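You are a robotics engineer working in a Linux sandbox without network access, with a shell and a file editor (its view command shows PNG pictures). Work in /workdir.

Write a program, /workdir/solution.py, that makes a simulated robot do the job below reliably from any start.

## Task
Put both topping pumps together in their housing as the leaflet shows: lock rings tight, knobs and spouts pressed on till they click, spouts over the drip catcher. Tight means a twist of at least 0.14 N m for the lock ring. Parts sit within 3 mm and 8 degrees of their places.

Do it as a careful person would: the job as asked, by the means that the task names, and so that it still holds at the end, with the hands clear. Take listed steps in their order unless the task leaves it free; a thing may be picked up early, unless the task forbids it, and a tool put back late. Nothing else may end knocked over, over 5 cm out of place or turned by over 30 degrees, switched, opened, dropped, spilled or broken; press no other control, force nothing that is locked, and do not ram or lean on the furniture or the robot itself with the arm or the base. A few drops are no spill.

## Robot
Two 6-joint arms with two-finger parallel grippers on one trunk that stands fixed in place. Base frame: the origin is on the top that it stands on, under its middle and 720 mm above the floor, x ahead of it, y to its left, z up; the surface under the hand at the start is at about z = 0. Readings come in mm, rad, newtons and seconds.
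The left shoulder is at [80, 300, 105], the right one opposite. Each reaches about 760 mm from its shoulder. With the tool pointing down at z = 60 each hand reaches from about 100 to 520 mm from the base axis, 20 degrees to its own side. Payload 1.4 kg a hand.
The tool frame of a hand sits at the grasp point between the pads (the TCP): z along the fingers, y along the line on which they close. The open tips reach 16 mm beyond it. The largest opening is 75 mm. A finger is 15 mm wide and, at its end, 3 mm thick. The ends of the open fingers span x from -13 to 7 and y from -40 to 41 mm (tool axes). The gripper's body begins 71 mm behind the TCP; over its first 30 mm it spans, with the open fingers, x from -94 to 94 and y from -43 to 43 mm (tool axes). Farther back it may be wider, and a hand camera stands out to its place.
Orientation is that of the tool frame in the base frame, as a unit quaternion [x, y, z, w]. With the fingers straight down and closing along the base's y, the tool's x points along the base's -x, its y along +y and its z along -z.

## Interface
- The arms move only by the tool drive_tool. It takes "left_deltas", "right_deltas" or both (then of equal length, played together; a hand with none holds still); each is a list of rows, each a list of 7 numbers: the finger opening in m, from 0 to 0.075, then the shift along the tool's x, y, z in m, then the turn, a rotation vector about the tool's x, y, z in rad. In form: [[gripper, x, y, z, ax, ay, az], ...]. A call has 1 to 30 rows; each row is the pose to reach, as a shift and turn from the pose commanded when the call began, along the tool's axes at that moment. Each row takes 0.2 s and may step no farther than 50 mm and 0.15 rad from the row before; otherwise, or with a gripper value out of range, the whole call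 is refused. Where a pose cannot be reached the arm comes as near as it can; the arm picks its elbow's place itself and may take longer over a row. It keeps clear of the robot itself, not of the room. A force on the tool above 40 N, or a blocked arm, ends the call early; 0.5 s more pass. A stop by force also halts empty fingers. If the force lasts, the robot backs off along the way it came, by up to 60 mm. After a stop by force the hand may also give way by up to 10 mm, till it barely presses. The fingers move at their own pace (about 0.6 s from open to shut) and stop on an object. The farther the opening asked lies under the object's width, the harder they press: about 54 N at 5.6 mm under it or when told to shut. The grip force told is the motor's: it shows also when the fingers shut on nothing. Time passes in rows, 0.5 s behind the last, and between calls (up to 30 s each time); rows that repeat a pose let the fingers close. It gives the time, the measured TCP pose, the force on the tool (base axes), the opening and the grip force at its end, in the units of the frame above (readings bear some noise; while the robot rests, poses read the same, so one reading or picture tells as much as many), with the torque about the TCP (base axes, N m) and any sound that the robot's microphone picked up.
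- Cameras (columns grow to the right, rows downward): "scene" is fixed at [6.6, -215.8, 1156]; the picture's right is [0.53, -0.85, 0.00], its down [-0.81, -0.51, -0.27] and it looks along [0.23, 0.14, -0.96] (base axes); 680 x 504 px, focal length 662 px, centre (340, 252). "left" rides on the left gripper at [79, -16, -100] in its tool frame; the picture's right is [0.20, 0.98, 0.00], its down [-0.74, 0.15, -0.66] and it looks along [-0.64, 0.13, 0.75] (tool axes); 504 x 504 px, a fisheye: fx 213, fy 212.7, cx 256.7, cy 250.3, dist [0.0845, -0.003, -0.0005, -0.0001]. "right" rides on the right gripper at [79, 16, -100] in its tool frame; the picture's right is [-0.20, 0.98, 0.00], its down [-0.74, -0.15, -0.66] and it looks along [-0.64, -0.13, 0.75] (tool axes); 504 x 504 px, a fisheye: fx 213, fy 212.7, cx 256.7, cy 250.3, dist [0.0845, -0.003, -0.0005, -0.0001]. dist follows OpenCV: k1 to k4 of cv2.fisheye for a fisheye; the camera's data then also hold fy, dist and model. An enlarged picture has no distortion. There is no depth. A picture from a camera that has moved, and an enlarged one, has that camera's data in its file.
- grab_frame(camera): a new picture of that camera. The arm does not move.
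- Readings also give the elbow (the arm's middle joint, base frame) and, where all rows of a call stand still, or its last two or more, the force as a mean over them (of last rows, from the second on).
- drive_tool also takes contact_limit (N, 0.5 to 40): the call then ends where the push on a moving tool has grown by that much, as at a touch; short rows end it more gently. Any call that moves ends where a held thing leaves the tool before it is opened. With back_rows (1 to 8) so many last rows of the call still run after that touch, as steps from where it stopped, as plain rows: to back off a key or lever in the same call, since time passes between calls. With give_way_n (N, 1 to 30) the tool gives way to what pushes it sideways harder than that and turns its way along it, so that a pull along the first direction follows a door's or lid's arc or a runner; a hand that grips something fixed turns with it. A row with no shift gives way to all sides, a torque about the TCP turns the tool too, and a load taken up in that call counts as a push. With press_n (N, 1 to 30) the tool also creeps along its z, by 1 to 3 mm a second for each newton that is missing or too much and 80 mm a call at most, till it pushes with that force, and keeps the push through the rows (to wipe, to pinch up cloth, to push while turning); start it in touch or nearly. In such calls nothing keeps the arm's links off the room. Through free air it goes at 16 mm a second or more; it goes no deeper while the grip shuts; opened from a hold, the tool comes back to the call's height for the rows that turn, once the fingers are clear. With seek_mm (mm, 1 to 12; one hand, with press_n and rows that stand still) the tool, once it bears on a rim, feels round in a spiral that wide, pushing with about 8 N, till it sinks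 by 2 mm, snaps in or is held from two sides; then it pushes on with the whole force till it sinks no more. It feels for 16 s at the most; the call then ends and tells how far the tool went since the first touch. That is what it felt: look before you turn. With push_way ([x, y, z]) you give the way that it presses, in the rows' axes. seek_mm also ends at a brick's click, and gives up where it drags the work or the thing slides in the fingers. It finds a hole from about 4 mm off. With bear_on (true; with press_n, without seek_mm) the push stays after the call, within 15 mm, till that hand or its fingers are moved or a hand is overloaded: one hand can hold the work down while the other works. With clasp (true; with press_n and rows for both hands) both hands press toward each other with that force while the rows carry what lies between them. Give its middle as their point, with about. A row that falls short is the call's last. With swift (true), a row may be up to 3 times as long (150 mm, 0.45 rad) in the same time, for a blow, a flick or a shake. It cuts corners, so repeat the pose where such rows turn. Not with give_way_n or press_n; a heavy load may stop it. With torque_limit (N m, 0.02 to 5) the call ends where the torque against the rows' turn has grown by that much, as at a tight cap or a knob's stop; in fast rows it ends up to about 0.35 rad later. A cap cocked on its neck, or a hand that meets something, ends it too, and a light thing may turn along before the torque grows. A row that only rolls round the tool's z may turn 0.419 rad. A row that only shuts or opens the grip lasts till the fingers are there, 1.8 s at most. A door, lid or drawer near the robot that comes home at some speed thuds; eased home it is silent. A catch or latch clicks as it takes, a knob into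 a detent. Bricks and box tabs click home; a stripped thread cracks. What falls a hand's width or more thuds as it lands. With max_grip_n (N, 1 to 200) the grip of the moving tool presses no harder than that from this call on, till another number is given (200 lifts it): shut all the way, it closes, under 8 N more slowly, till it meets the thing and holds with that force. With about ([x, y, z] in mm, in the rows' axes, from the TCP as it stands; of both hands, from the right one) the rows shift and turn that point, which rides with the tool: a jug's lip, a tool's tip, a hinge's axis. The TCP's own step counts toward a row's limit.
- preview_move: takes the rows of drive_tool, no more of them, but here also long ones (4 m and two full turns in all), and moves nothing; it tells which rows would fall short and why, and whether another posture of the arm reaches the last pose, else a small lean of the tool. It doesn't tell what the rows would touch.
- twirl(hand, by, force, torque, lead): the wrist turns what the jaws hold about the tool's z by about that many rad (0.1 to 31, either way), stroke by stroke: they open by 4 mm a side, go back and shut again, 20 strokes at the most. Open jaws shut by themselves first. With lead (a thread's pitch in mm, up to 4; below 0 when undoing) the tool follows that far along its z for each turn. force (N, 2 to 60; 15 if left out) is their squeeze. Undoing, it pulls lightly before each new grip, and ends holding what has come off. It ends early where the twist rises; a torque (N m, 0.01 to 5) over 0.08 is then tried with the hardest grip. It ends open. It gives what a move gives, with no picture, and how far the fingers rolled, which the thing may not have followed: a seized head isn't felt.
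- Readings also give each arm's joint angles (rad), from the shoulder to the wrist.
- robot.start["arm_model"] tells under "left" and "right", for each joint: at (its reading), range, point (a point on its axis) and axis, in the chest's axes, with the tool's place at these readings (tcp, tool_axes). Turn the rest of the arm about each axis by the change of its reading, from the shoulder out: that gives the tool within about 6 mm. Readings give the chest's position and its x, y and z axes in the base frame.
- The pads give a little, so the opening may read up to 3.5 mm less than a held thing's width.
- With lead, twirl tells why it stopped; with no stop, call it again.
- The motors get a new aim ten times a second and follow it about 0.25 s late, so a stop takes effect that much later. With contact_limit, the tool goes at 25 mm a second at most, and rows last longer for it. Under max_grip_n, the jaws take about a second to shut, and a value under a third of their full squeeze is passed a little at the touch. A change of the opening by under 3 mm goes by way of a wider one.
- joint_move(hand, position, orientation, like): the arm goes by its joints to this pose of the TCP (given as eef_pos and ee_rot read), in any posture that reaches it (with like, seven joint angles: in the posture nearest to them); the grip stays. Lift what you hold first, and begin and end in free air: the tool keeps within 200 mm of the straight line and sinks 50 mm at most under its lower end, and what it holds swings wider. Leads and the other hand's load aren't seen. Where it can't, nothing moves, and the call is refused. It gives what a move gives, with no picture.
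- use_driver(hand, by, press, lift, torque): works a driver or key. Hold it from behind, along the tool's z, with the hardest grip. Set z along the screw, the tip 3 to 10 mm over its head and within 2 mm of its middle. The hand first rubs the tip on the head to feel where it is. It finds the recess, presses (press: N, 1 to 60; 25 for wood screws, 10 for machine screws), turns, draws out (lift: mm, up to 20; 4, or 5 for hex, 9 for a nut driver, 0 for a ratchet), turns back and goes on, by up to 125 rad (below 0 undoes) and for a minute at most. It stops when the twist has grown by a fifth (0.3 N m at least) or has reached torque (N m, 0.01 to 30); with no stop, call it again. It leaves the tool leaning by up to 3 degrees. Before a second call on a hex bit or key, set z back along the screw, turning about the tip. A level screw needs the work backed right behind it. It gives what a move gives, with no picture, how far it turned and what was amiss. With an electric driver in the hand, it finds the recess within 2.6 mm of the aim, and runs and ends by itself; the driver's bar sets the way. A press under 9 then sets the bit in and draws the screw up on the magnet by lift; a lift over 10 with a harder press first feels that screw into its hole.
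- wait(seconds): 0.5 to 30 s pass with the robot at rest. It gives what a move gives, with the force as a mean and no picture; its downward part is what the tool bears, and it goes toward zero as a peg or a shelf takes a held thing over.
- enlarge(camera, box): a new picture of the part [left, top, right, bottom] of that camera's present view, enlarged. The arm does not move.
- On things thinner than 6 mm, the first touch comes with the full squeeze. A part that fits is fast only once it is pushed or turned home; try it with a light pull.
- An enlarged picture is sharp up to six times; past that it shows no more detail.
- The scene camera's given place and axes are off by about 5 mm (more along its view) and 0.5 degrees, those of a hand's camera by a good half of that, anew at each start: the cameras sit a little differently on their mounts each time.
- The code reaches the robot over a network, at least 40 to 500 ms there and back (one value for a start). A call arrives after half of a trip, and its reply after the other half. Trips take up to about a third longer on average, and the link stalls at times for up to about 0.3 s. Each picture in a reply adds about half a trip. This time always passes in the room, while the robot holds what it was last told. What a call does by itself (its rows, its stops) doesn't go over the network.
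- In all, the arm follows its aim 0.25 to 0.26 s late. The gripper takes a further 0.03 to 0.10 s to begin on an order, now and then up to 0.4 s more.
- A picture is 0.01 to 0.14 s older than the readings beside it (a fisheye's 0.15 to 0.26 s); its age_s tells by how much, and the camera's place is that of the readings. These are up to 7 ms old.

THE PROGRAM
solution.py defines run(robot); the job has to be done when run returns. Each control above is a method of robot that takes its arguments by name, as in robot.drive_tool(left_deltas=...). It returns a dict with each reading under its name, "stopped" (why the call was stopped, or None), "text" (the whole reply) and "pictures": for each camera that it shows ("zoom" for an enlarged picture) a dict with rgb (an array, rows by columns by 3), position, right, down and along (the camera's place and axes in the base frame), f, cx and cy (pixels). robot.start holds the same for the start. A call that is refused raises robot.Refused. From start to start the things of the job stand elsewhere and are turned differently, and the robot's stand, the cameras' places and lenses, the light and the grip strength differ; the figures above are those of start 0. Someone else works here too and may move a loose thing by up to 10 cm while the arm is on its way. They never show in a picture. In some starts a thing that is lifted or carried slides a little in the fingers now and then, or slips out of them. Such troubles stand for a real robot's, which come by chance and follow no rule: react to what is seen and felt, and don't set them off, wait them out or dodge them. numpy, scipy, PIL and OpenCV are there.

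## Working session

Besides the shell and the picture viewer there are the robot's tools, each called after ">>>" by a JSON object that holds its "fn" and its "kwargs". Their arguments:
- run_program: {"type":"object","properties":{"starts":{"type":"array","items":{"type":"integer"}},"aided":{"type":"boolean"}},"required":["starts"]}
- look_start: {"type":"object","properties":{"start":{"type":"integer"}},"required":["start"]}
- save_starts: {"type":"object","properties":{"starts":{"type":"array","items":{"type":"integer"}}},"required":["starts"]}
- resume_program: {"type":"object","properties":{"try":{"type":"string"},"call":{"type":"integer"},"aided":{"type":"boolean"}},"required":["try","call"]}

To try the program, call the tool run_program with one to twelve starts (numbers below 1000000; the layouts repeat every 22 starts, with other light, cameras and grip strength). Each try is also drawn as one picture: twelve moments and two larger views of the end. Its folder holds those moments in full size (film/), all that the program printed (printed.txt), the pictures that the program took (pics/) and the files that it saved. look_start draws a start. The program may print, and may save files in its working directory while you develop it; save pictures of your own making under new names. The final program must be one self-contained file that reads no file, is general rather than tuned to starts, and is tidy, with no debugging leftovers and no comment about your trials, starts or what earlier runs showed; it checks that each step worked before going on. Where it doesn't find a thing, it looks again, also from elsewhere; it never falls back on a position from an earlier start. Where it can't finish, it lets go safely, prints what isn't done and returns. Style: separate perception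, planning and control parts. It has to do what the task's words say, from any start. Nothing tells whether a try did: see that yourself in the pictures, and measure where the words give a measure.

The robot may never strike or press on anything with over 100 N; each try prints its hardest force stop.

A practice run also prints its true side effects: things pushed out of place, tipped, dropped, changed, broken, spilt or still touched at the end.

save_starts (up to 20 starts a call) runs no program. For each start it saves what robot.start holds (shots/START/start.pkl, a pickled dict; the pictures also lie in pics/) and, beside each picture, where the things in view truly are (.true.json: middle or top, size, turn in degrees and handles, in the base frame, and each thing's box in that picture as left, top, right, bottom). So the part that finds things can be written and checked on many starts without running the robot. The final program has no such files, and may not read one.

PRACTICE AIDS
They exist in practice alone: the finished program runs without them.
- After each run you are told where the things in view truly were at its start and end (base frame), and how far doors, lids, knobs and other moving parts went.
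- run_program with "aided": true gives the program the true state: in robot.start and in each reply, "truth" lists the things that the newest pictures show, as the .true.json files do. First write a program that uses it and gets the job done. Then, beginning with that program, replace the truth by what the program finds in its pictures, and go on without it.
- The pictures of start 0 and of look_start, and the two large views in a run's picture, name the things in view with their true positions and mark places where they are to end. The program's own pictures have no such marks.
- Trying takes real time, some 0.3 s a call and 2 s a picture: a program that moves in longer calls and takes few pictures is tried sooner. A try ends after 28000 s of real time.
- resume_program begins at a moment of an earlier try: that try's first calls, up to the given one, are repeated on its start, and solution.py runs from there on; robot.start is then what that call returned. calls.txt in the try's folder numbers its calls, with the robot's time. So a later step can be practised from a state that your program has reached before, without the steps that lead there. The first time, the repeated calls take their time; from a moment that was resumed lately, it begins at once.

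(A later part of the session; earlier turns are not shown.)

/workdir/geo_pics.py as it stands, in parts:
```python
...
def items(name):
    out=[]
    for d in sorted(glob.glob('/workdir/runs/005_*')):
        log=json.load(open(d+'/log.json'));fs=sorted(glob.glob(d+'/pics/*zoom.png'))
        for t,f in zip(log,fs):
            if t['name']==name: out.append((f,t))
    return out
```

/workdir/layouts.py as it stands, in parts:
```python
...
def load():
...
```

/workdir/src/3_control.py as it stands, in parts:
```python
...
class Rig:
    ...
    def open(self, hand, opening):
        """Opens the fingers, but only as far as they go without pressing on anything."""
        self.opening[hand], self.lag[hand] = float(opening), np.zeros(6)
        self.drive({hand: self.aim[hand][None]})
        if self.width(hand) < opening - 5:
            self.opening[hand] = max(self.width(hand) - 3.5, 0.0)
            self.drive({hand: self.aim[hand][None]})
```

```bash
cd /workdir; sed -n '/^def post/,$p' src/0_models.py | cut -c1-200
```

```text
def post(radius, z0, z1, x=0.0, y=0.0):
    return block(x - radius, x + radius, y - radius, y + radius, z0, z1, radius)


def tub(x, y, height, wall):
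    """The floor and the walls of an open box."""
    return ([block(-x, x, -y, y, 0, wall, 3.5), block(2 - x, x - 2, y - wall, y, 0, height),
             block(2 - x, x - 2, -y, wall - y, 0, height)]
            + [block(side * x, side * (x - wall), 2 - y, y - 2, 0, height) for side in (-1, 1)])


def solid_distance(points, solids):
    """The distance from each point to the nearest of these solids; below zero inside."""
    solids = solids.astype("f4")[..., None]
    x, y, z = (abs(points[:, i].astype("f4") - solids[:, i]) - solids[:, 3 + i] for i in (X, Y, Z))

    def corner(a, b):
        return np.sqrt(np.maximum(a, 0) ** 2 + np.maximum(b, 0) ** 2) + np.minimum(np.maximum(a, b), 0)

    return corner(corner(x + solids[:, 6], y + solids[:, 6]) - solids[:, 6], z).min(0)


def corners(name, x, ys, z):
    return [(name, (side * x, y, z)) for side in (-1, 1) for y in ys]


MARKS = ["ball", "spring end", "rod tip", "piston", "ring top", "ring foot", "brown cap", "knob foot", "red cap",
         "stub", "collar", "first bend", "second bend", "nozzle", "neck", "socket", "barrel foot", "lid front",
         "lid back", "jar rim", "jar foot", "catcher corner", "outer corner", "inner corner", "tray corner",
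         "brown label", "red label", "board corner", "cup", "ball seat", "spring peg", "plunger seat", "spout seat",
         "spout rest", "step 1", "step 4", "step 7", "step 10", "plan view", "fingertip"]
# How poorly the size of each mark tells its distance; a corner looks much the same from near and far.
RANGE_DOUBT = np.array([0.65 if {"corner", "lid", "jar"} & set(name.split()) else 0.35 for name in MARKS])


class Shape:
    """A kind of thing: the marks seen on it, its solids, and the directions that are up when it rests.

    symmetry tells how many turns about z look alike (0: all). A flat thing never leaves the table's plane."""

    def __init__(self, count, marks, solids, rests=((0, 0, 1),), symmetry=1, flat=False):
        self.count, self.symmetry, self.flat = count, symmetry, flat
        self.mark_ids = np.array([MARKS.index(name) for name, _ in marks])
        self.marks = np.array([point for _, point in marks], float)
        self.solids = np.array(solids, float)
        self.rests = unit(np.array(rests, float))
        around = turn(Z, (np.arange(16) + 0.01) * PI / 8)[:, :2, X]
        self.hull = np.vstack([s[:3] + np.c_[np.sign(around) * (s[3:5] - s[6]) + around * s[6], np.full(16, z)]
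                               for s in self.solids for z in (-s[5], s[5])])
        self.middle = (self.hull.min(0) + self.hull.max(0)) / 2
        self.radius = norm(self.hull - self.middle, axis=1).max()

    def nearest_rest(self, pose):
        """The resting direction that is most nearly up at this pose, in base axes."""
        rests = self.rests
        if self.symmetry == 0:
            rests = carry(turn(Z, np.arctan2(pose[Z, Y], pose[Z, X])), rests)
        rests = rests @ pose[:3, :3].T
        return rests[rests[:, Z].argmax()]


def board_shape(side):
    holders = [("cup", -48, 91, 22, 30), ("ball seat", -88, -112, 9, 12), ("spring peg", -34, -112, 8, 24),
               ("plunger seat", 26, -112, 18, 13), ("spout seat", 88, -48, 10, 20), ("spout rest", 88, -110, 13, 43)]
    return Shape(1, corners("board corner", 109, (-139, 139), 7.5) + [(n, (side * x, y, z)) for n, x, y, _, z in holders],
                 [block(-110, 110, -140, 140, 0, 8)] + [post(r, 8, z + 1, side * x, y) for _, x, y, r, z in holders],
                 flat=True)


def knob_shape(cap):
    return Shape(1, [(cap, (0, 0, 26)), ("knob foot", (0, 0, 0))], [post(9, 0, 12), post(18, 12, 25)],
                 rests=[(0, 0, 1), (1, 0, 0), (0, 0, -1)], symmetry=0)


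SHAPES = {
    "housing": Shape(1, corners("outer corner", 100, (-33.7, 99), 82) + corners("inner corner", 82.2, (-24, 88.9), 82)
                     + corners("tray corner", 100, (-99,), 10.7)
                     + [("brown label", (-51.9, -34, 57.1)), ("red label", (51.9, -34, 57.1))],
                     [block(-100, 100, -33.7, 99, 0, 82), block(-100, 100, -99, -33.7, 0, 10.7)], flat=True),
    "left board": board_shape(-1),
    "right board": board_shape(1),
    "leaflet": Shape(1, [("step 1", (-200.6, 46.4, 252.9)), ("step 4", (200.6, 46.4, 252.9)), ("step 7", (2, 0.2, 169.7)),
                         ("step 10", (-98.9, -46.6, 85.5)), ("plan view", (103, -45.2, 87.9))],
                     [block(-212, 212, -97 + z * 0.556, 100, 0, z + 12) for z in range(0, 284, 12)], flat=True),
    "jar": Shape(2, corners("jar rim", 27.3, (-53.3, 53.3), 100) + corners("jar foot", 27.5, (-53.7, 53.7), 0.5),
                 tub(29, 55, 100, 2.2), rests=[(0, 0, 1), (1, 0, 0), (-1, 0, 0)], symmetry=2),
    "body": Shape(2, [("neck", (0, 0, 114)), ("socket", (0, -54.3, 102)), ("barrel foot", (0, 0, 0))]
                  + corners("lid front", 31, (-73.1,), 90.5) + corners("lid back", 31, (41,), 90.5),
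                  [post(16.7, 0, 114), block(-31, 31, -73.1, 41, 88, 90.5), block(-26, 26, -68, 36, 81, 88),
                   post(9.4, 90, 102, y=-54.3), block(-4.5, 4.5, -59, 0, 37, 81)]),
    "ball": Shape(2, [("ball", (0, 0, 8))], [post(5, 0, 16), post(8, 3, 13)], symmetry=0),
    "spring": Shape(2, [("spring end", (0, 0, 1)), ("spring end", (0, 0, 69))], [post(11.8, 0, 70)],
                    rests=[(0, 0, 1), (1, 0, 0)], symmetry=0),
    "plunger": Shape(2, [("rod tip", (0, 0, 84)), ("piston", (0, 0, 11.8))], [post(12.5, 0, 12), post(5, 12, 84)],
                     rests=[(0, 0, 1), (1, 0, -0.105)], symmetry=0),
    "ring": Shape(2, [("ring top", (0, 0, 17.6)), ("ring foot", (0, 0, 0))], [post(23.5, 0, 17.6)],
                  rests=[(0, 0, 1), (1, 0, 0), (0, 0, -1)], symmetry=0),
    "brown knob": knob_shape("brown cap"),
    "red knob": knob_shape("red cap"),
    "spout": Shape(2, [("stub", (0, 0, 0)), ("collar", (0, 0, 17.6)), ("first bend", (0, 0, 48.3)),
                       ("second bend", (0, -62.1, 48.3)), ("nozzle", (0, -62.1, 29.2))],
                   [post(4.5, 0, 11), post(8.5, 10.6, 24.6), post(6, 24, 48), block(-6, 6, -63, 1, 42.3, 54.3),
                    post(6, 29.2, 48, y=-62.1)], rests=[(1, 0.01, -0.1), (-1, 0.01, -0.1)]),
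    "catcher": Shape(1, corners("catcher corner", 88.3, (-24.3, 24.3), 19), tub(90, 26, 19, 2), symmetry=2),
}
LIFT = 45.0   # a part is lifted straight off the table by this much


@dataclass(eq=False)
class Thing:
    kind: str
    pose: np.ndarray
    since: int = 0               # the first picture that shows it where it is now
    belief: tuple = None         # (pose, spread): what is known of its place without pictures
    fitted: bool = False         # it has been put into the housing
    hand: str = None             # the hand that holds it
    in_hand: np.ndarray = None   # its pose in that hand's tool frame
    width: float = 0.0           # between the fingers that hold it
    lift: float = LIFT           # how far it must rise to come free
    screwed: float = 0.0         # how far a ring has been turned on
    failed_grasps: list = field(default_factory=list)
    stopovers: tuple = ()        # the places where it is planned to get a new grip

    @property
    def shape(self):
        return SHAPES[self.kind]

    @property
    def middle(self):
        return self.pose[:3, :3] @ self.shape.middle + self.pose[:3, 3]
```

```bash
cd /workdir; grep -n "^class \|^def \|    def " src/1_perception.py | awk -F'[:(]' '{printf "%s:%s ", $1,$2}' | sed 's/  */ /g; s/def //g'; echo; sed -n '/^class View/,/^class World/p' src/1_perception.py
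```

```text
5:class Detector 13: __init__ 22: features 25: linear 33: layer 36: refine 39: fold 43: unfold 56: find 75:camera_pose 80:lens_radius 87:lens 91:pixels_of 97:rays_of 104:in_picture 110:unstretched 124:class View 127: __init__ 141: sightings 148: covers 152:placed 158:agreement 167:lever 172:ray_errors 181:best_pairs 191:fit_pose 207:near_to 212:gripped 214: prior 223:class SceneCamera 227: __init__ 230: pose 234:class HandCamera 245: __init__ 248: errors 252: mount 255: links 264: burden 272: pose 275: fingertip_equations 286: solve 294:class Equations 297: __init__ 301: columns 305: extended 311: add 316: eliminate 326:class World 329: __init__ 338: all 341: missing 344: add_view 351: remember 359: loosen 370: admit 374: forget 380: shelves 385: floor 393: resting 395: prior 408: prior 411: landmarks 419: locate 428: register 454: match 460: adjust 487: add_equations 503: propose 518: hints 529: occupied 535: discover 546: revise 570: follow 585: astray 606:sightings_in 610:support_for 620:at_height 624:enough_support 628:on_table 632:rough_poses 666:trial_turns 
class View:
    """One picture: its marks as rays, and where the camera stood."""

    def __init__(self, number, camera, picture, detector, joints, opening):
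        self.number, self.camera, self.picture = number, camera, picture
        self.joints, self.opening = joints, opening
        self.given = self.pose = camera_pose(picture)
        self.own = np.zeros(6)   # what the calibration leaves unexplained, in standard deviations
        self.matches = {}        # thing -> (its marks, their sightings)
        round_picture = unstretched(picture)
        mark, pixel, error, scale, trust = detector.find(round_picture["rgb"])
        seen = np.zeros(len(mark), SIGHTING)
        seen["mark"], seen["view"], seen["trust"], seen["ray"] = mark, number, trust, rays_of(round_picture, pixel)
        pixel_angle = (1 + seen["ray"][:, Z]) / 2 / picture["f"]
        seen["blur"], seen["range"] = 1.6 * error * pixel_angle / np.sqrt(trust), scale / pixel_angle
        self.seen = seen[in_picture(picture, seen["ray"], 4)]

    def sightings(self, of=None):
        """In base axes: the marks that no thing accounts for, and those of the given one."""
        free = np.ones(len(self.seen), bool)
        for thing, (_, sightings) in self.matches.items():
            free[sightings] = thing is of
        return placed(self.seen[free], self.pose)

    def covers(self, point):
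        return in_picture(self.picture, carry(inv(self.pose), point[None]), 15)[0]


def placed(sightings, pose):
    sightings = sightings.copy()
    sightings["origin"], sightings["ray"] = carry(pose, sightings["origin"]), sightings["ray"] @ pose[:3, :3].T
    return sightings


def agreement(points, sightings, slack):
    """From 0 to 1: how well each point lies on its sighting's ray, at the distance that its size suggests."""
    offset = points - sightings["origin"]
    along = np.maximum(np.einsum("...i,...i", offset, sightings["ray"]), 1)
    aside = (np.einsum("...i,...i", offset, offset) - along ** 2) / (slack ** 2 + (2 * sightings["blur"] * along) ** 2)
    amiss = (np.log(along / sightings["range"]) / RANGE_DOUBT[sightings["mark"]]) ** 2
    return np.exp(-0.5 * np.minimum(aside + amiss ** 2, 60))


def lever(offsets):
    """How points at these offsets move under a small step of their frame (n x 3 x 6)."""
    return np.concatenate([np.broadcast_to(np.eye(3), (len(offsets), 3, 3)), np.cross(offsets[:, None], np.eye(3))], -1)


def ray_errors(points, sightings, slack=0.0):
    """The matrices that weigh a point's distance from its ray, less for strays, and those distances."""
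    offset, ray = points - sightings["origin"], sightings["ray"]
    spread = np.sqrt((sightings["blur"] * norm(offset, axis=1)) ** 2 + 0.25 ** 2 + slack ** 2)
    weigh = (np.eye(3) - ray[:, :, None] * ray[:, None]) / spread[:, None, None]
    weigh /= np.sqrt(1 + ((weigh @ offset[..., None]) ** 2).sum(1, keepdims=True) / 5)
    return weigh, (weigh @ offset[..., None])[..., 0]


def best_pairs(points, marks, sightings, slack):
    """Points and sightings that are each other's best match, and how well they agree."""
    if not len(sightings) or not len(points):
        return np.zeros(0, int), np.zeros(0, int), np.zeros(0)
    table = agreement(points[:, None], sightings, slack) * (marks[:, None] == sightings["mark"])
    merit = table * np.sqrt(sightings["trust"])
    i, j = np.nonzero((table > 0.05) & (merit == merit.max(0)) & (merit == merit.max(1, keepdims=True)))
    return i, j, table[i, j]


def fit_pose(shape, pose, sightings, prior, slacks=(8, 8, 5, 3, 2, 1.5, 1.5)):
    """Fits a thing to sightings, with prior(pose) giving further equations. Gives the pose and each mark's support."""
    sightings = sightings[np.isin(sightings["mark"], shape.mark_ids)]
    by_view = [sightings[sightings["view"] == view] for view in np.unique(sightings["view"])]
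    for slack in slacks:
        points, (rows, values), support = carry(pose, shape.marks), prior(pose), np.zeros(len(shape.marks))
        for seen in by_view:
            i, j, agree = best_pairs(points, shape.mark_ids, seen, slack)
            weigh, error = ray_errors(points[i], seen[j], (slack - 1.5) / 3)
            rows = np.vstack([rows, (weigh @ lever(points[i] - pose[:3, 3])).reshape(-1, 6)])
            values = np.r_[values, -error.ravel()]
            support[i] += agree * seen["trust"][j]
        pose = nudged(pose, np.linalg.solve(rows.T @ rows + np.diag([1e-3] * 3 + [2] * 3), rows.T @ values))
    return pose, support


def near_to(expected, spread):
    """The prior that a pose lies within the given spreads of the expected one."""
    return lambda pose: (np.diag(1 / np.array(spread)), step_between(pose, expected) / spread)


def gripped(tool, in_hand):
    """The prior of a held part: it sits in the fingers as before, unless it is clearly seen to have slid."""
    def prior(pose):
        implied = pose @ inv(in_hand)
        error = to_step(inv(tool) @ implied)
        rows = np.kron(np.eye(2), tool[:3, :3].T) @ np.vstack([lever((implied - pose)[None, :3, 3])[0], np.eye(6)[3:]])
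        spread = np.hypot([1.6, 1, 1.6, 0.015, 0.045, 0.02], error / 2)
        return rows / spread[:, None], -error / spread
    return prior


class SceneCamera:
    """How the fixed camera differs from its given place."""
    SPREAD = np.array([8, 8, 12, 0.012, 0.012, 0.012])

    def __init__(self):
        self.values = np.zeros(6)

    def pose(self, view, values, own):
        return view.given @ to_pose((values + 0.002 * own) * self.SPREAD)


class HandCamera:
    """How an arm and its camera differ from their readings."""
    SPREAD = np.array([[0.02, 0.02, 0.02, 0.04, 0.04, 0.04],       # each joint's zero,
                       [0.01, 0.01, 0.01, 0.01, 0.01, 0.01],       # the error that grows with its angle,
                       [0.0, 0.1, 0.1, 0.1, 0.1, 0.1],             # and its sag;
                       [3, 3, 3, 0.007, 0.007, 0.007],             # the seats of the camera,
                       [5, 5, 4, 0.006, 0.006, 0.006]]             # of the shoulder,
                      + [[0.5] * 3 + [0.002] * 3] * 6)             # and of the other links and the tool
    PLAY = np.array([0.0015, 0.0015, 0.0015, 0.003, 0.003, 0.003])
    MIDDLE = np.array([0, 0.3, 1.5, 1.0, 0, 0])

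    def __init__(self, hand, mount):
        self.hand, self.given_mount, self.values = hand, mount, np.zeros(self.SPREAD.size)

    def errors(self, values):
        return values.reshape(values.shape[:-1] + (-1, 6)) * self.SPREAD

    @property
    def mount(self):
        return self.given_mount @ to_pose(self.errors(self.values)[3])

    def links(self, joints, values=None, own=0):
        """Where the links and the tool truly are at these readings."""
        errors = self.errors(self.values if values is None else values)
        zero, growth, sag = np.moveaxis(errors[..., :3, :], -2, 0)
        true = joints + zero + growth * (joints - self.MIDDLE) + sag * self.burden(joints) + own * self.PLAY
        flaws = to_pose(errors[..., 4:, :].reshape(-1, 6)).reshape(errors.shape[:-2] + (7, 4, 4))
        return link_poses(self.hand, true, flaws)

    @staticmethod
    def burden(joints):
        """The arm's own weight on each joint, to scale."""
        upper, fore, hand = np.moveaxis(np.cumsum(joints[..., 1:4], -1), -1, 0)
        wrist = np.sin(hand) * (0.5 + 0.5 * np.cos(joints[..., 4]))
        elbow = wrist + 3.5 * np.sin(fore - 0.24)
        return np.stack([0 * hand, (elbow + 6 * np.sin(upper)) / 80, elbow / 80, wrist / 10,
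                         0.05 * np.cos(hand) * np.sin(joints[..., 4]), 0 * hand], -1)

    def pose(self, view, values, own):
        return self.links(view.joints, values, own)[-1] @ self.given_mount @ to_pose(self.errors(values)[..., 3, :])

    def fingertip_equations(self, view):
        """What the fingertips in a view tell about the camera's seat."""
        tips = np.outer([-1, 1], [0, view.opening / 2 + 1.2, 0]) + [0, 0, 16]
        seen = placed(view.seen, self.mount)
        i, j, _ = best_pairs(tips, np.full(2, MARKS.index("fingertip")), seen, 3)
        weigh, error = ray_errors(tips[i], seen[j], 1)
        rows = np.zeros((3 * len(i),) + self.SPREAD.shape)
        slopes = -weigh @ lever(tips[i] - self.mount[:3, 3]) @ np.kron(np.eye(2), self.mount[:3, :3])
        rows[:, 3] = slopes.reshape(-1, 6) * self.SPREAD[3]
        return rows.reshape(-1, self.SPREAD.size), -error.ravel()

    def solve(self, tools):
        """The readings at which the tool truly has these poses."""
        joints = wanted = solve_joints(self.hand, tools)
        for _ in range(3):
            joints = joints + wanted - solve_joints(self.hand, self.links(joints)[-1])
        return joints


class Equations:
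    """Normal equations in the steps of several unknowns, each known by a key."""

    def __init__(self, sizes):
        self.sizes, total = dict(sizes), sum(sizes.values())
        self.normal, self.pull = np.zeros((total, total)), np.zeros(total)

    def columns(self, keys):
        ends = dict(zip(self.sizes, np.cumsum(list(self.sizes.values()))))
        return np.concatenate([np.arange(ends[key] - self.sizes[key], ends[key]) for key in keys])

    def extended(self, keys):
        """A copy with a further pose among its unknowns for each key."""
        other, n = Equations(self.sizes | dict.fromkeys(keys, 6)), len(self.pull)
        other.normal[:n, :n], other.pull[:n] = self.normal, self.pull
        return other

    def add(self, keys, rows, values):
        columns = self.columns(keys)
        self.normal[np.ix_(columns, columns)] += rows.T @ rows
        self.pull[columns] += rows.T @ values

    def eliminate(self, key):
        """Takes an unknown out, and keeps what it tells about the others."""
        gone, kept = self.columns([key]), self.columns([other for other in self.sizes if other is not key])
        tie = self.normal[np.ix_(gone, kept)]
        gain = np.linalg.solve(self.normal[np.ix_(gone, gone)] + 1e-4 * np.eye(6), tie).T
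        self.normal, self.pull = self.normal[np.ix_(kept, kept)] - gain @ tie, self.pull[kept] - gain @ self.pull[gone]
        self.normal = (self.normal + self.normal.T) / 2
        del self.sizes[key]


class World:
```

```bash
cd /workdir; sed -n '/^class World/,$p' src/1_perception.py
```

```text
class World:
    """All that the pictures have shown: where the things are, and where the cameras and hands truly were."""

    def __init__(self, mounts):
        self.detector = Detector()
        self.cameras = {"scene": SceneCamera(), **{hand: HandCamera(hand, mounts[hand]) for hand in HANDS}}
        self.doubt = {name: np.eye(len(camera.values)) for name, camera in self.cameras.items()}
        self.memory = Equations({name: len(camera.values) for name, camera in self.cameras.items()})
        self.things, self.views = [], []
        self.count = self.last_loss = 0   # the number of views so far, and when a thing was last lost
        self.random = np.random.default_rng(0)

    def all(self, kind):
        return [thing for thing in self.things if thing.kind == kind]

    def missing(self):
        return [kind for kind, shape in SHAPES.items() if len(self.all(kind)) < shape.count]

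    def add_view(self, camera, picture, joints=None, opening=None):
        view = View(self.count, camera, picture, self.detector, joints, opening)
        self.count += 1
        self.views.append(view)
        self.register(view)
        return view

    def remember(self, keep=0):
        """Boils all but the newest views down to equations."""
        while len(self.views) > keep:
            view = self.views.pop(0)
            self.memory = self.memory.extended([view])
            self.add_equations(self.memory, view, 0.3)
            self.memory.eliminate(view)

    def loosen(self, thing, pose=None, spread=None, since=None):
        """The thing has moved, or may have: earlier pictures no longer hold it. Without a spread it rests."""
        self.memory.add([thing], *self.prior(thing)(thing.pose))
        self.memory.eliminate(thing)
        self.memory = self.memory.extended([thing])
        thing.pose = thing.pose if pose is None else pose
        thing.belief = spread and (thing.pose, spread)
        thing.since = self.count if since is None else since
        for view in self.views:
            view.matches.pop(thing, None)

    def admit(self, thing):
        self.things.append(thing)
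        self.memory = self.memory.extended([thing])

    def forget(self, thing):
        self.loosen(thing)
        self.memory.eliminate(thing)
        self.things.remove(thing)
        self.last_loss = self.count

    def shelves(self):
        """The surfaces above the table that a part may lie on: each a pose and a solid."""
        return ([(board.pose, board.shape.solids[0]) for board in self.all("left board") + self.all("right board")]
                + [(body.pose, body.shape.solids[1]) for body in self.all("body") if body.fitted])

    def floor(self, points):
        """The height of what is under each point."""
        height = np.zeros(points.shape[:-1])
        for pose, solid in self.shelves():
            over = (abs(carry(inv(pose), points)[..., :2] - solid[:2]) < solid[3:5]).all(-1)
            height[over] = pose[Z, 3] + solid[Z] + solid[3 + Z]
        return height

    def resting(self, shape):
        """The prior of a loose thing: it touches what is under it, and mostly rests in one of its usual ways."""
        def prior(pose):
            hull = carry(pose, shape.hull)
            foot = hull[hull[:, Z] < hull[:, Z].min() + 1]
            floors = self.floor(np.vstack([foot + (x, y, 0) for x in (-4, 4) for y in (-4, 4)])) * (not shape.flat)
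            drops = floors - foot[:, Z].mean()
            rows = np.vstack([lever(foot - pose[:3, 3]).mean(0)[Z], np.eye(6)[3:5]])
            values = np.r_[drops[abs(drops).argmin()], np.cross(shape.nearest_rest(pose), UP)[:2]]
            astride = np.ptp(self.floor(hull[hull[:, Z] < hull[:, Z].min() + 14])) > 0
            tilt = 1e-4 if len(shape.marks) == 1 else np.hypot(0.12 if astride else 0.008, norm(values[1:]) / 1.8)
            spread = np.array([0.02, 1e-4, 1e-4] if shape.flat else [np.hypot(0.5, min(values[0], 0) / 1.8), tilt, tilt])
            return rows / spread[:, None], values / spread
        return prior

    def prior(self, thing):
        return near_to(*thing.belief) if thing.belief else self.resting(thing.shape)

    def landmarks(self, view):
        """The marks of all things that stood still since this view: owners, numbers, kinds of mark, places."""
        things = [thing for thing in self.things if thing.since <= view.number and not thing.hand]
        return (np.array([thing for thing in things for _ in thing.shape.marks], object),
                np.array([i for thing in things for i in range(len(thing.shape.marks))], int),
                np.array([mark for thing in things for mark in thing.shape.mark_ids], int),
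                np.vstack([carry(thing.pose, thing.shape.marks) for thing in things] + [np.zeros((0, 3))]))

    def locate(self, view):
        """Sets a view's pose from the calibration; gives its slopes by the shared and the view's own values."""
        camera = self.cameras[view.camera]
        values = np.r_[camera.values, view.own]
        values = np.vstack([values, values + 1e-4 * np.eye(len(values))])
        poses = camera.pose(view, values[:, :-6], values[:, -6:])
        view.pose = poses[0]
        return step_between(poses[0], poses[1:]).T / 1e-4

    def register(self, view):
        """Matches a view's marks to the known things, however unsure the camera's pose still is."""
        view.own, view.matches = np.zeros(6), {}
        slopes = self.locate(view)
        doubt = slopes[:, :-6] @ self.doubt[view.camera] @ slopes[:, :-6].T + 2 * slopes[:, -6:] @ slopes[:, -6:].T
        doubt += np.diag([1] * 3 + [1e-5] * 3)
        _, _, marks, points = self.landmarks(view)
        seen = view.sightings()
        i, j = np.nonzero(marks[:, None] == seen["mark"])
        levers = lever(points[i] - view.pose[:3, 3])
        near = agreement(points[i], seen[j], 1.3 * np.sqrt(np.einsum("nij,jk,nik->n", levers, doubt, levers))) > 0.1
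        points, seen, levers = points[i[near]], seen[j[near]], levers[near]
        if len(points) < 3:
            return
        weigh, error = ray_errors(points, seen, 1e3)
        rows = weigh @ levers
        normal, pull = 3e5 * np.swapaxes(rows, 1, 2) @ rows, 3e5 * np.einsum("nij,ni->nj", rows, error)
        picks = self.random.choice(len(points), (400, 3), p=seen["trust"] / seen["trust"].sum())
        steps = np.linalg.solve(normal[picks].sum(1) + inv(doubt), pull[picks].sum(1)[..., None])[..., 0]
        steps[0] = 0
        poses = nudged(view.pose, steps)
        votes = agreement(carry(view.pose @ inv(poses), points), seen, 2.5) @ seen["trust"]
        view.pose = poses[np.argmax(votes - 0.1 * ((steps @ inv(doubt)) * steps).sum(1))]
        self.match(view, 3)
        view.own = np.linalg.lstsq(slopes[:, -6:], step_between(poses[0], view.pose))[0]

    def match(self, view, slack=1.5):
        owners, numbers, marks, points = self.landmarks(view)
        i, j, _ = best_pairs(points, marks, placed(view.seen, view.pose), slack)
        view.matches = {thing: (numbers[i][owners[i] == thing], j[owners[i] == thing])
                        for thing in dict.fromkeys(owners[i])}

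    def adjust(self, rounds=3):
        """Bundle adjustment of the things, the calibration and each view, matching the marks anew each round."""
        for slack in np.linspace(1, 0, rounds):
            system = self.memory.extended(self.views)
            for name, camera in self.cameras.items():
                system.add([name], np.eye(len(camera.values)), -camera.values)
            for thing in self.things:
                system.add([thing], np.diag([0.01] * 3 + [1] * 3), np.zeros(6))
                if thing.shape.symmetry == 0:
                    system.add([thing], np.r_[0, 0, 0, 1e3 * thing.pose[:3, Z]][None], np.zeros(1))
                if not thing.hand:
                    system.add([thing], *self.prior(thing)(thing.pose))
            for view in self.views:
                self.add_equations(system, view, slack)
            doubt = inv(system.normal)
            step = doubt @ system.pull
            self.memory.pull -= self.memory.normal @ step[:len(self.memory.pull)]
            for name, camera in self.cameras.items():
                columns = system.columns([name])
                camera.values, self.doubt[name] = camera.values + step[columns], doubt[np.ix_(columns, columns)]
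            for thing in self.things:
                thing.pose = nudged(thing.pose, step[system.columns([thing])])
            for view in self.views:
                view.own = view.own + step[system.columns([view])]
                self.locate(view)
                self.match(view, 1.5 + slack)

    def add_equations(self, system, view, slack):
        """A view's equations in its camera's values, its own, and the steps of the things that it shows."""
        system.add([view], np.eye(6), -view.own)
        if view.opening is not None:
            system.add([view.camera], *self.cameras[view.camera].fingertip_equations(view))
        if not view.matches:
            return
        slopes = self.locate(view)
        points = [carry(thing.pose, thing.shape.marks[i]) for thing, (i, _) in view.matches.items()]
        seen = placed(view.seen[np.concatenate([j for _, j in view.matches.values()])], view.pose)
        weigh, error = ray_errors(np.vstack(points), seen, slack)
        by_thing = block_diag(*[lever(p - thing.pose[:3, 3]).reshape(-1, 6) for p, thing in zip(points, view.matches)])
        rows = np.concatenate([-lever(np.vstack(points) - view.pose[:3, 3]) @ slopes,
                               by_thing.reshape(len(seen), 3, -1)], -1)
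        system.add([view.camera, view, *view.matches], (weigh @ rows).reshape(3 * len(seen), -1), -error.ravel())

    def propose(self, kind, sightings):
        """The best place for a loose thing of this kind among these sightings, and its support."""
        shape = SHAPES[kind]
        sightings = sightings[np.isin(sightings["mark"], shape.mark_ids)]
        best, to_beat = (None, 0.0), 0.0
        for pose in rough_poses(kind, sightings[sightings["trust"] > 0.2])[:4]:
            pose, support = fit_pose(shape, pose, sightings, self.resting(shape))
            varied = (support > 0.25).sum() >= min(len(support), 5 if len(support) > 8 else 3)
            merit = np.sqrt(1 + 3 * support).sum()
            if kind in LOOKALIKE and fit_pose(SHAPES[LOOKALIKE[kind]], pose, sightings, self.resting(shape))[1][0] > support[0]:
                continue
            if varied and support.sum() > enough_support(shape) and merit > to_beat and not self.occupied(shape, pose):
                best, to_beat = (pose, support.sum()), 1.02 * merit
        return best

    def hints(self, kind):
        """Up to three places where stray marks of a kind of thing gather."""
        seen = sightings_in(self.views)
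        seen = seen[np.isin(seen["mark"], SHAPES[kind].mark_ids) & (seen["ray"][:, Z] < -0.2)]
        spots, found = np.array([at_height(sighting, 25.0)[0] for sighting in seen]).reshape(-1, 3), []
        votes = agreement(spots[:, None], seen, 30) @ seen["trust"] * on_table(spots)
        while len(found) < 3 and votes.max(initial=0) > 0.6:
            found.append(spots[votes.argmax()])
            votes *= norm(spots - found[-1], axis=1) > 110
        return found

    def occupied(self, shape, pose):
        """Whether a thing with this pose would lie within one of another kind."""
        middle = carry(pose, shape.middle[None])
        return any(solid_distance(carry(inv(other.pose), middle), other.shape.solids)[0] < (other.shape.radius < 80)
                   for other in self.things if other.shape is not shape and not (shape.flat or other.shape.flat))

    def discover(self, views, kinds=SHAPES):
        """Adds the things that are still missing, as far as these views show them."""
        for kind in kinds:
            while kind in self.missing():
                pose, _ = self.propose(kind, sightings_in(views))
                if pose is None:
                    break
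                self.admit(Thing(kind, pose, views[0].number))
                for view in views:
                    self.match(view, 3)

    def revise(self, views):
        """Follows the things that these views show somewhere else than before. Gives them."""
        moved = []
        for thing in self.things:
            if thing.fitted or thing.hand or not any(view.covers(thing.middle) for view in views):
                continue
            seen = sightings_in(views, thing)
            seen = seen[np.isin(seen["mark"], thing.shape.mark_ids)]
            seen = seen[norm(np.cross(thing.middle - seen["origin"], seen["ray"]), axis=1) < 140 + 2 * thing.shape.radius]
            to_beat = 1.5 * support_for(thing, views) + 0.3
            if seen["trust"].sum() < to_beat:
                continue
            pose, support = self.propose(thing.kind, seen)
            if support > to_beat and norm(carry(pose, thing.shape.middle[None]) - thing.middle) < 140 + thing.shape.radius:
                motion = pose @ inv(thing.pose)
                for part in self.things:
                    if part.fitted and thing.kind == "housing":
                        self.loosen(part, motion @ part.pose, SEATED, views[0].number)
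                self.loosen(thing, pose, since=views[0].number)
                moved.append(thing)
                for view in views:
                    self.match(view, 3)
        return moved

    def follow(self, part, views, guesses):
        """Fits a part that isn't on the table. Each guess is a pose and a prior; the first is the expected one."""
        seen = sightings_in(views, part)
        part.pose, support = fit_pose(part.shape, guesses[0][0], seen, guesses[0][1], (4, 4, 3, 2, 1.5, 1.5))
        to_beat = 1.3 * support.sum() + 0.8
        for pose, prior in guesses:
            pose, support = fit_pose(part.shape, pose, seen, prior, FAR_SLACKS)
            if support.sum() > to_beat:
                part.pose, to_beat = pose, 1.1 * support.sum()
        for view in views:
            i, j, _ = best_pairs(carry(part.pose, part.shape.marks), part.shape.mark_ids, placed(view.seen, view.pose), 3)
            if part.hand:
                view.seen = np.delete(view.seen, j)
            self.match(view)

    def astray(self, part, seat, play, views, evidence):
        """The pose of a part that these views show off its seat with so much evidence, or None."""
        shape, seen = part.shape, sightings_in(views, part)
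        seen = seen[norm(np.cross(part.middle - seen["origin"], seen["ray"]), axis=1) < 250]
        seated = fit_pose(shape, seat, seen, near_to(seat, np.array(SEATED) / 10), (0.6 * play,))[1].sum()
        near, near_support = fit_pose(shape, seat, seen, near_to(seat, ADRIFT), FAR_SLACKS)
        for pose, support in sorted([(near, near_support.sum() + 0.3), self.propose(part.kind, seen)], key=lambda p: -p[1]):
            if support > 1.6 * seated + evidence:
                return pose
        return None


LOOKALIKE = {"brown knob": "red knob", "red knob": "brown knob"}
FAR_SLACKS = (20, 20, 14, 10, 8, 5, 3, 2, 1.5, 1.5)
# How far a part in the housing may be from where it is expected: three shifts and three turns.
SEATED = (1.5, 1.5, 1.0, 0.01, 0.01, 0.02)
SCREWED = (1.5, 1.5, 3.0, 0.01, 0.01, 0.02)
SWIVELLING = (1.5, 1.5, 1.0, 0.01, 0.01, 0.5)
ADRIFT = (5.0, 5.0, 5.0, 0.1, 0.1, 0.1)


def sightings_in(views, of=None):
    return np.concatenate([view.sightings(of) for view in views] + [np.zeros(0, SIGHTING)])


def support_for(thing, views):
    """About how many of its marks these views show where they should be."""
    support = 0.0
    for view in views:
        seen = view.sightings(thing)
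        _, j, agree = best_pairs(carry(thing.pose, thing.shape.marks), thing.shape.mark_ids, seen, 1.5)
        support += agree @ seen["trust"][j]
    return support


def at_height(sighting, heights):
    return sighting["origin"] + np.outer((heights - sighting["origin"][Z]) / sighting["ray"][Z], sighting["ray"])


def enough_support(shape):
    return min(0.65 * len(shape.marks), 2.2)


def on_table(points):
    return (points[..., X] > -150) & (points[..., X] < 700) & (abs(points[..., Y]) < 900)


def rough_poses(kind, sightings):
    """Poses of a thing for which many of these sightings vote, the best first."""
    shape, (turns, odds) = SHAPES[kind], trial_turns(kind)
    marks = carry(turns, shape.marks)
    heights = marks[..., Z] - carry(turns, shape.hull)[..., Z].min(1, keepdims=True)
    seeds, trials = sightings[sightings["ray"][:, Z] < -0.1], []
    rank = 3 * seeds["trust"] - seeds["ray"][:, Z]
    for _ in range(min(len(seeds), 9)):
        seed = seeds[rank.argmax()]
        rank[rank.argmax()] = -np.inf
        rank -= 0.5 * (seeds["mark"] == seed["mark"])
        ray = at_height(seed, np.arange(0, 270, 3.0))
        others = sightings[(sightings["mark"] == seed["mark"]) & (sightings["view"] != seed["view"])]
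        crossing = ray[(agreement(ray[:, None], others, 3) @ others["trust"]).argmax(), Z]
        near = sightings[norm(np.cross(ray[::20, None] - sightings["origin"], sightings["ray"]), axis=2).min(0)
                         < 2 * shape.radius + 30]
        i, j = np.nonzero(shape.mark_ids[:, None] == near["mark"])
        groups = np.flatnonzero(np.diff(i, prepend=-1) | np.diff(near["view"][j], prepend=-1))
        for k in np.flatnonzero(shape.mark_ids == seed["mark"]):
            for height in (heights[:, k] + 3, np.maximum(heights[:, k], crossing)):
                origins = at_height(seed, height) - marks[:, k]
                agree = agreement(marks[:, i] + origins[:, None], near[j], 4 + shape.radius / 12)
                votes = np.maximum.reduceat(agree * near["trust"][j], groups, axis=1).sum(1) * odds * on_table(origins)
                trials.append((votes.max(), shift(*origins[votes.argmax()]) @ turns[votes.argmax()]))
    poses = []
    for votes, pose in sorted(trials, key=lambda trial: -trial[0]):
        points = carry(pose, shape.marks)
        new = all(norm(points[:, None] - carry(other, shape.marks), axis=2).min(1).max() > 6 for other in poses)
        if new and votes > 0.4 * enough_support(shape):
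            poses.append(pose)
    return poses


@cache
def trial_turns(kind):
    """Orientations to try for a thing, and how much each is to be expected."""
    shape = SHAPES[kind]
    ups = list(shape.rests)
    if len(shape.marks) == 1:
        return np.eye(4)[None], np.ones(1)
    if not shape.flat:
        ups += [(turn(Z, side) @ turn(Y, tilt))[:3, Z] for tilt in (0.1, 0.45, 0.9, 1.35, 1.8, 2.25)
                for side in np.arange(1 if shape.symmetry == 0 else 10) * PI / 5]
    turns = turn(Z, np.arange(24) * PI / 12) @ np.array([levelling(up) for up in ups])[:, None]
    odds = [0.65 if i >= len(shape.rests) else 1 if up[Z] == ups[0][Z] else 0.8 for i, up in enumerate(ups)]
    return turns.reshape(-1, 4, 4), np.repeat(odds, 24)
```

```bash
cd /workdir; cat layouts.py; python3 - <<'E'
import json,glob
for s in range(22):
    f=f'shots/{s if s!=2 else 24}'
    th={}
    for st in (s,s+22):
      for p in glob.glob(f'shots/{st}/pics/*.true.json'):
        d=json.load(open(p))
        d=d if isinstance(d,list) else d.get('things',d)
        for t in d:
            m=t.get('middle') or t.get('top')
            th[(t['name'],round(m[0]/20),round(m[1]/20))]=t
    if s==0: print(list(th.values())[3])
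    print(s,[ (k[0][-7:],[round(x) for x in (t.get('middle') or t.get('top'))],round(t.get('tilt',0))) for k,t in th.items() if t.get('tilt',0)>4 and 'spout' not in k[0] and 'ball' not in k[0] and 'leaf' not in k[0]])
E
```

```text
import json,glob,numpy as np,os,pickle
def load():
    L={}
    for d in glob.glob('/workdir/shots/*'):
        i=int(d.split('/')[-1])
        for f in glob.glob(d+'/pics/*.true.json'):
            for t in json.load(open(f))['things']:
                l=L.setdefault(i%22,[])
                if not any(t['name']==u['name'] and np.linalg.norm(np.subtract(t['centre'],u['centre']))<12 for u in l): l.append(t)
    return L
if __name__=='__main__':
    L=load()
    sh={'pump housing':'H','drip catcher':'C','pump jar':'J','pump body':'B','valve ball':'o','return spring':'S','plunger':'P','lock ring':'R','pump knob':'K','spout':'T'}
    for i in sorted(L):
        l=sorted(L[i],key=lambda t:list(sh).index(t['name']) if t['name'] in sh else 99)
        s=pickle.load(open(f'shots/{i if i!=2 else 24}/start.pkl','rb'))
        print(i,len(l),' '.join(f"{sh.get(t['name'],t['name'])}({t['centre'][0]:.0f},{t['centre'][1]:.0f},{t['centre'][2]:.0f}"+(f" y{t['yaw']:.0f}" if t['name'] in('pump housing',) else '')+(f" T{t['tilt']}" if t['tilt'] and t['name']!='valve ball' else '')+')' for t in l), '|',np.round(s['left_eef_pos']),np.round(s['right_eef_pos']))Traceback (most recent call last):
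  File "<stdin>", line 11, in <module>
TypeError: 'NoneType' object is not subscriptable
```

```bash
cd /workdir; python3 - <<'E'
from layouts import load
L=load()
for i in sorted(L):
    print(i,[(t['name'][-6:],[round(x) for x in t['centre']],t['tilt'],round(t['yaw'])) for t in L[i] if (t['tilt'] and t['tilt']>4 and t['name'] not in('spout','valve ball')) or t['name'] in ('pump body',) and t['centre'][2]<60], [round(t['yaw']) for t in L[i] if t['name'] in('pump housing',)],[round(t['yaw']) for t in L[i] if t['name'] in('pump body',)])
E
```

```text
0 [('mp jar', [433, 378, 55], 5, -41), ('k ring', [181, -359, 14], 12, 76)] [-90] [81, 36]
1 [('p body', [408, -324, 64], 7, -88)] [-90] [-178, -88]
2 [('mp jar', [380, 571, 55], 5, -3), ('spring', [471, 79, 11], 90, 176)] [-90] [-90, -90]
3 [('k ring', [403, -62, 13], 11, -19)] [-90] [-90, -90]
4 [] [-94] [-90, -90]
5 [('mp jar', [420, 149, 56], 6, 32), ('p body', [458, -193, 57], 0, -1), ('k ring', [324, -350, 15], 15, 7)] [89] [-1, -90]
6 [] [-90] [-90, -90]
7 [('mp jar', [518, -116, 55], 5, -117), ('p knob', [230, 580, 13], 180, -100)] [93] [-85, 13]
8 [('mp jar', [497, 101, 56], 17, 7), ('lunger', [514, -73, 36], 49, -82), ('mp jar', [496, -542, 56], 6, 71), ('k ring', [180, -486, 14], 12, 67)] [-10] [11, -90]
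9 [('p body', [346, 190, 57], 0, -81)] [-90] [-81, 11]
10 [('mp jar', [522, -277, 55], 6, 49)] [-90] [-91, -155]
11 [('p body', [517, 261, 57], 0, -157), ('p body', [542, -435, 57], 0, -159), ('lunger', [126, -290, 9], 96, -84)] [-90] [-157, -159]
12 [('mp jar', [361, 239, 57], 8, -1), ('lunger', [142, 215, 9], 96, 85), ('mp jar', [523, -484, 54], 10, -172), ('spring', [163, 150, 11], 90, 90)] [-88] [145, 83]
13 [('mp jar', [446, 294, 55], 13, 14), ('p body', [-17, 140, 57], 0, 49)] [-96] [49, -90]
14 [('k ring', [489, 376, 14], 14, 69)] [171] [-90, -90]
15 [('mp jar', [372, 464, 56], 6, 25)] [-89] [-87, -90]
16 [('mp jar', [497, 124, 56], 7, 144), ('p body', [513, -2, 36], 55, 180), ('mp jar', [517, -508, 54], 6, 25)] [-90] [180, 34]
17 [('mp jar', [471, 353, 56], 6, -24)] [87] [-91, -90]
18 [('mp jar', [465, 152, 56], 16, -111), ('mp jar', [507, -527, 55], 6, -146), ('p body', [69, -595, 26], 80, -2), ('spring', [-8, -519, 11], 90, 128)] [-90] [16, -2]
19 [('p body', [384, 191, 57], 0, 92), ('p knob', [136, 29, 13], 180, 2)] [7] [92, -90]
20 [('mp jar', [435, 413, 55], 6, -57), ('mp jar', [495, -339, 56], 7, -117), ('k ring', [195, -119, 14], 14, -158)] [-90] [-90, 104]
21 [('mp jar', [377, 537, 58], 8, -153), ('spring', [451, 270, 11], 90, -179)] [-89] [-90, -93]
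```

```bash
cd /workdir; cat t_plan.py; python3 - <<'E'
from layouts import load
L=load()
print([t for t in L[16] if t['name']=='pump body'][0]); print([t for t in L[16] if t['name']=='pump body'][1])
E
sed -n 1,200p harness.py | cut -c1-220
```

```text
"offline: whole job with a fake robot from a survey checkpoint"
import os;os.environ['OPENBLAS_NUM_THREADS']='1'
import sys,glob,pickle,time,harness as H,sol;from sol import *
class Fake:
    class Refused(Exception): pass
    n=0;t=0;truth=[]
def drive(s,rows,**o):
    s.reading=dict(s.reading)
    for h,q in rows.items():
        T=tool_pose(h,np.vstack([s.aim[h],q]));d=to_step(inv(T[:-1])@T[1:]);assert norm(d[:,:3],axis=1).max()<50 and norm(d[:,3:],axis=1).max()<.15
        s.aim[h]=q[-1];s.reading[h+'_joint angles']=np.insert(mirrored(h,q[-1])+[0,0,0,0,PI/2,0],2,0);s.reading[h+'_width']=s.opening[h] or s.w
    H.W.n+=1;H.W.t+=.8+.2*len(q)
Rig.drive=drive;Assembly.look=lambda *a,**k:[];sol.support_for=lambda *a:9;Assembly.survey=lambda s:None
tk=Assembly.take
def take(s,m): s.rig.w=m.grasp['width'];tk(s,m)
Assembly.take=take
def down(s,m): s.reach(m.hand,m.give)
Assembly.press_home=down;Assembly.search=lambda *a:False
H.CFG={};H.checkpoint=lambda j:None;H.VF=open('/dev/null','wb');H.dump_view=lambda *a:None;H.instrument();Assembly.PATIENCE=4
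for run in sys.argv[1:]:
    H.W=Fake();H.W.start=pickle.load(open(f'runs/{run}/calls.pkl','rb'))[3];H.LOG=open(f'/tmp/plan_{run}.txt','w')
    job=H.JOB=H.load(min(glob.glob(f'runs/{run}/ck*'),key=os.path.getmtime));t0=time.process_time();out=[]
    for step in STEPS:
        n=H.W.t
        try:
            while job.open_sides(step): job.fit_one(step)
            out.append(f'{step.kind} {H.W.t-n:.0f}')
        except Setback as e:
            out.append(f'{step.kind} FAIL({len(job.world.all(step.kind))})')
            if job.held: job.held.hand=None
            for side in job.open_sides(step):
                t=Thing(step.kind,shift(z=-step.drop)@job.place(step,side).pose,fitted=True);job.world.things.append(t);job.world.memory=job.world.memory.extended([t]);job.fitted[step.kind,side]=t
    print(run,f'cpu {time.process_time()-t0:.0f} t {H.W.t:.0f}',', '.join(out),flush=True)
{'name': 'pump body', 'centre': [513.0, -2.0, 36.0], 'size': [62.0, 114.0, 114.0], 'yaw': 180.0, 'tilt': 55, 'foot_top_z': [-50.0, 121.0], 'box': [178, 282, 232, 327]}
{'name': 'pump body', 'centre': [393.0, -410.0, 65.0], 'size': [62.0, 114.0, 114.0], 'yaw': 34.0, 'tilt': 0, 'foot_top_z': [8.0, 122.0], 'box': [315, 177, 354, 218]}
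"dev harness: logs, checkpoints. cfg.json: until (kind or 'survey'), resume (checkpoint path), extra (module with go(job,W))"
import sys,os,time,pickle,json,traceback,io,shutil,numpy as np
import sol
from sol import *
np.set_printoptions(suppress=True,linewidth=200,precision=1)
NAME={'housing':'pump housing','catcher':'drip catcher','jar':'pump jar','body':'pump body','ball':'valve ball','spring':'return spring','plunger':'plunger','ring':'lock ring','brown knob':'pump knob','red knob':'pump kn
LOG=None;DEPTH=0;W=None;JOB=None
def log(*a): print(f'{W.n:4d} {W.t:6.1f}'+' '*DEPTH,*a,file=LOG,flush=True)
def slim(r):
    r=dict(r);r['pictures']={k:dict(p,rgb=cv2.imencode('.png',np.asarray(p['rgb']))[1].tobytes()) for k,p in r.get('pictures',{}).items()};return r
class Wrap:
    def __init__(s,robot,start=None,n=0):
        s._r=robot;s.Refused=robot.Refused;s.start=start or robot.start;s.n=n;s.t=0;s.f=open('calls.pkl','wb');s.truth=robot.start.get('truth') or []
        pickle.dump((n,'start',{},s.start),s.f)
    def __getattr__(s,name):
        def call(**kw):
            try: r=getattr(s._r,name)(**kw)
            except s.Refused as e: log('REFUSED',name,e);raise
            s.n+=1;s.t=r.get('time_s',s.t);pickle.dump((s.n,name,kw,slim(r)),s.f);s.f.flush()
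            s.truth=r.get('truth') or []
            if name not in('grab_frame','enlarge'):
                for h in HANDS:
                    if h+'_deltas' in kw or kw.get('hand')==h:
                        o={k:v for k,v in kw.items() if 'deltas' not in k}
                        snd=[l for l in r['text'].split('\n') if not l.startswith(('left_','right_','left joints allow','right joints allow','time_s','chest','truth')) and l.strip()]
                        log('.',h[0],len(kw.get(h+'_deltas',[])),o or '',np.array(r[h+'_eef_pos']),'F',np.array(r.get(h+'_mean force',r[h+'_ft_force'])),'T',r[h+'_ft_torque'],'w',r[h+'_width'],r['stopped'] or '',' | '.jo
            return r
        return call
def true_of(t):
    c=[u for u in W.truth if u['name']==NAME.get(t.kind)]
    if c:
        u=min(c,key=lambda u:norm(u['centre']-t.middle))
        if norm(u['centre']-t.middle)<60: return u
def gauge(world):
    "planar motion that takes truth into the world frame"
    P=[(t.middle,np.array(u['centre'])) for t in world.things if not t.hand and t.kind!='spout' for u in [true_of(t)] if u]
    if len(P)<3: return np.eye(4)
    a,b=map(np.array,zip(*P));w=np.ones(len(a))
    for k in range(8):
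        ma,mb=w@a/w.sum(),w@b/w.sum();A,B=a-ma,b-mb
        G=shift(*ma[:2])@turn(Z,np.arctan2(w@(B[:,0]*A[:,1]-B[:,1]*A[:,0]),w@(A*B)[:,:2].sum(1)))@shift(*-mb[:2])
        w=1/(1+(norm(carry(G,b)-a,axis=1)/2)**2)
    return G
def errors(world,least=0):
    G=gauge(world);out=[]
    for t in world.things:
        u=true_of(t)
        if u:
            e=t.middle-carry(G,np.array([u['centre']]))[0];d=np.degrees(lean(t.pose))
            if t.hand or norm(e)>least: out.append(f"{'*'*bool(t.hand)}{t.kind} {e} {d:.0f}/{u['tilt']}")
        elif not least or t.hand: out.append(f"{t.kind} @{t.middle.round()} {np.degrees(lean(t.pose)):.0f}")
    return '; '.join(out)
def show(a):
    if isinstance(a,Move): return f"<{a.part.kind} {a.hand} from {a.part.middle.round()} to {a.place.pose[:3,3].round()} w{a.grasp['width']} g{a.grasp['pose'][:3,3]} gz{a.grasp['pose'][:3,2]} tilt {180-np.degrees(lean(a.
    if isinstance(a,(Thing,Step)): return a.kind
    if isinstance(a,np.ndarray): return str(a[:3,3] if a.shape==(4,4) else a) if a.size<17 else '..'
    return str(a) if isinstance(a,(str,int,float,bool,np.number,np.bool_)) else '_'
class Saver(pickle.Pickler):
    def persistent_id(s,o):
        if isinstance(o,Wrap): return 'robot'
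        if isinstance(o,Detector): return 'det'
        if isinstance(o,np.ndarray) and o.dtype==np.uint8 and o.ndim==3: return o.shape
class Loader(pickle.Unpickler):
    def persistent_load(s,k): return W if k=='robot' else Detector() if k=='det' else np.broadcast_to(np.uint8(0),k)
def load(path): return Loader(open(path,'rb')).load()
def checkpoint(job): Saver(open(f'ck{W.n}.pkl','wb')).dump(job)
def trace(cls,name,before=None,after=None):
    f=getattr(cls,name,None)
    if not f: return
    def g(self,*a,**k):
        global DEPTH
        if before: before(self)
        log(name,*map(show,a));DEPTH+=1;t0=time.process_time()
        try: r=f(self,*a,**k)
        except Setback as e:
            if not getattr(e,'told',0): log('SETBACK',e);e.told=1
            raise
        finally: DEPTH-=1
        if after: after(self,r)
        if isinstance(r,(bool,np.bool_,float,str)) and r is not True: log('->',name,r)
        return r
    setattr(cls,name,g)
def dump_view(world,v):
    pickle.dump(dict(call=v.call,cam=v.camera,pose=v.pose,n=sum(len(i) for i,j in v.matches.values()),opening=v.width,tools=v.tools,mount=world.cameras[v.camera].mount if v.camera!='scene' else None,
        things=[(t.kind,t.pose if t in world.things and t.since<=v.number and not t.hand else p,h,f) for t,p,h,f in v.snap]+[(t.kind,t.pose,None,t.fitted) for t in world.things if t.since<=v.number and all(t is not s[0] 
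def instrument():
    for n in 'travel back_off inspect search post_watcher take let_go align set_down put_in insert check_seat recover clear_hands press_home stroke lower approach slip_in rub_in'.split()+CFG.get('trace',[]): trace(Assemb
    def snap(s,views):
        for v in views: v.snap=[(t,t.pose,t.hand,t.fitted) for t in s.world.things]
        log('seen',[f'{v.camera[0]}{sum(len(i) for i,j in v.matches.values())}' for v in views],errors(s.world,3))
    trace(Assembly,'look',after=snap)
    def done(s,r):
        if 'leaflet' in s.world.missing() and CFG.get('hack'):
            m=np.mean([t.middle for t in s.world.things if 'board' in t.kind],0);t=Thing('leaflet',shift(m[0]+260,m[1])@turn(Z,-PI/2),s.world.count);s.world.things.append(t);s.world.memory=s.world.memory.extended([t])
        log('survey',to_step(gauge(s.world))*[1,1,1,1e3,1e3,1e3],errors(s.world),'MISSING',s.world.missing());checkpoint(s)
        if CFG.get('until')=='survey': raise Stop
    trace(Assembly,'survey',after=done)
    trace(Assembly,'make_move',before=checkpoint);trace(Assembly,'tighten',before=checkpoint);trace(Assembly,'point_spout',before=checkpoint)
    for n in CFG.get('ck',[]): trace(Assembly,n,before=checkpoint)
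    f=Assembly.persist
    def persist(s,kind,*a):
        if kind==CFG.get('until'): raise Stop
        return f(s,kind,*a)
    Assembly.persist=persist
    if 'steps' in CFG: STEPS[:]=[replace(s,sides=tuple(x for x in s.sides if x in CFG.get('sides',(-1,0,1)))) for s in STEPS if s.kind in CFG['steps']]
    av=World.add_view
    def add_view(w,*a,**k):
        v=av(w,*a,**k);v.call=W.n;v.snap=[(t,t.pose,t.hand,t.fitted) for t in w.things if w.count>40];v.tools={h:(JOB.rig.joints(h),JOB.rig.width(h)) for h in HANDS};v.width=None if v.camera=='scene' else JOB.rig.width(v
    World.add_view=add_view
    rm=World.remember
    def remember(w,keep=0):
        for v in w.views[:len(w.views)-keep]*(len(w.views)>keep): dump_view(w,v)
        rm(w,keep)
    World.remember=remember
    pm=sol.plan_move
    def plan(*a,**k):
        t0=time.process_time();m=pm(*a,**k);log('plan',show(m),f'{time.process_time()-t0:.1f}s');return m
    sol.plan_move=plan
class Stop(Exception): pass
def run(robot):
    global LOG,W,CFG,VF,JOB
    CFG=json.load(open('/workdir/cfg.json'));LOG=open('log.txt','w');VF=open('views.pkl','wb');instrument()
    if CFG.get('resume'):
        p='/workdir/runs/'+CFG['resume'];W=Wrap(robot,pickle.load(open(os.path.dirname(p)+'/calls.pkl','rb'))[3],int(p.split('/ck')[1][:-4]));JOB=job=load(p);job.rig.reading={**job.rig.reading,**robot.start};Assembly.sur
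    else: W=Wrap(robot);JOB=job=Assembly(W)
    if 'patience' in CFG: Assembly.PATIENCE=CFG['patience']
    try:
        if CFG.get('extra'): __import__(CFG['extra']).go(job,W,log)
        else: job.assemble()
    except Stop: pass
    except Exception: traceback.print_exc(file=LOG);print(traceback.format_exc().splitlines()[-1])
    try:
        if CFG.get('until')!='survey': job.recover();job.persist('hands',job.clear_hands)
    except Exception: traceback.print_exc(file=LOG)
    job.world.remember();log('END cpu',time.process_time(),len(job.fitted));print('done',len(job.done),'fitted',len(job.fitted),'missing',job.world.missing())
```

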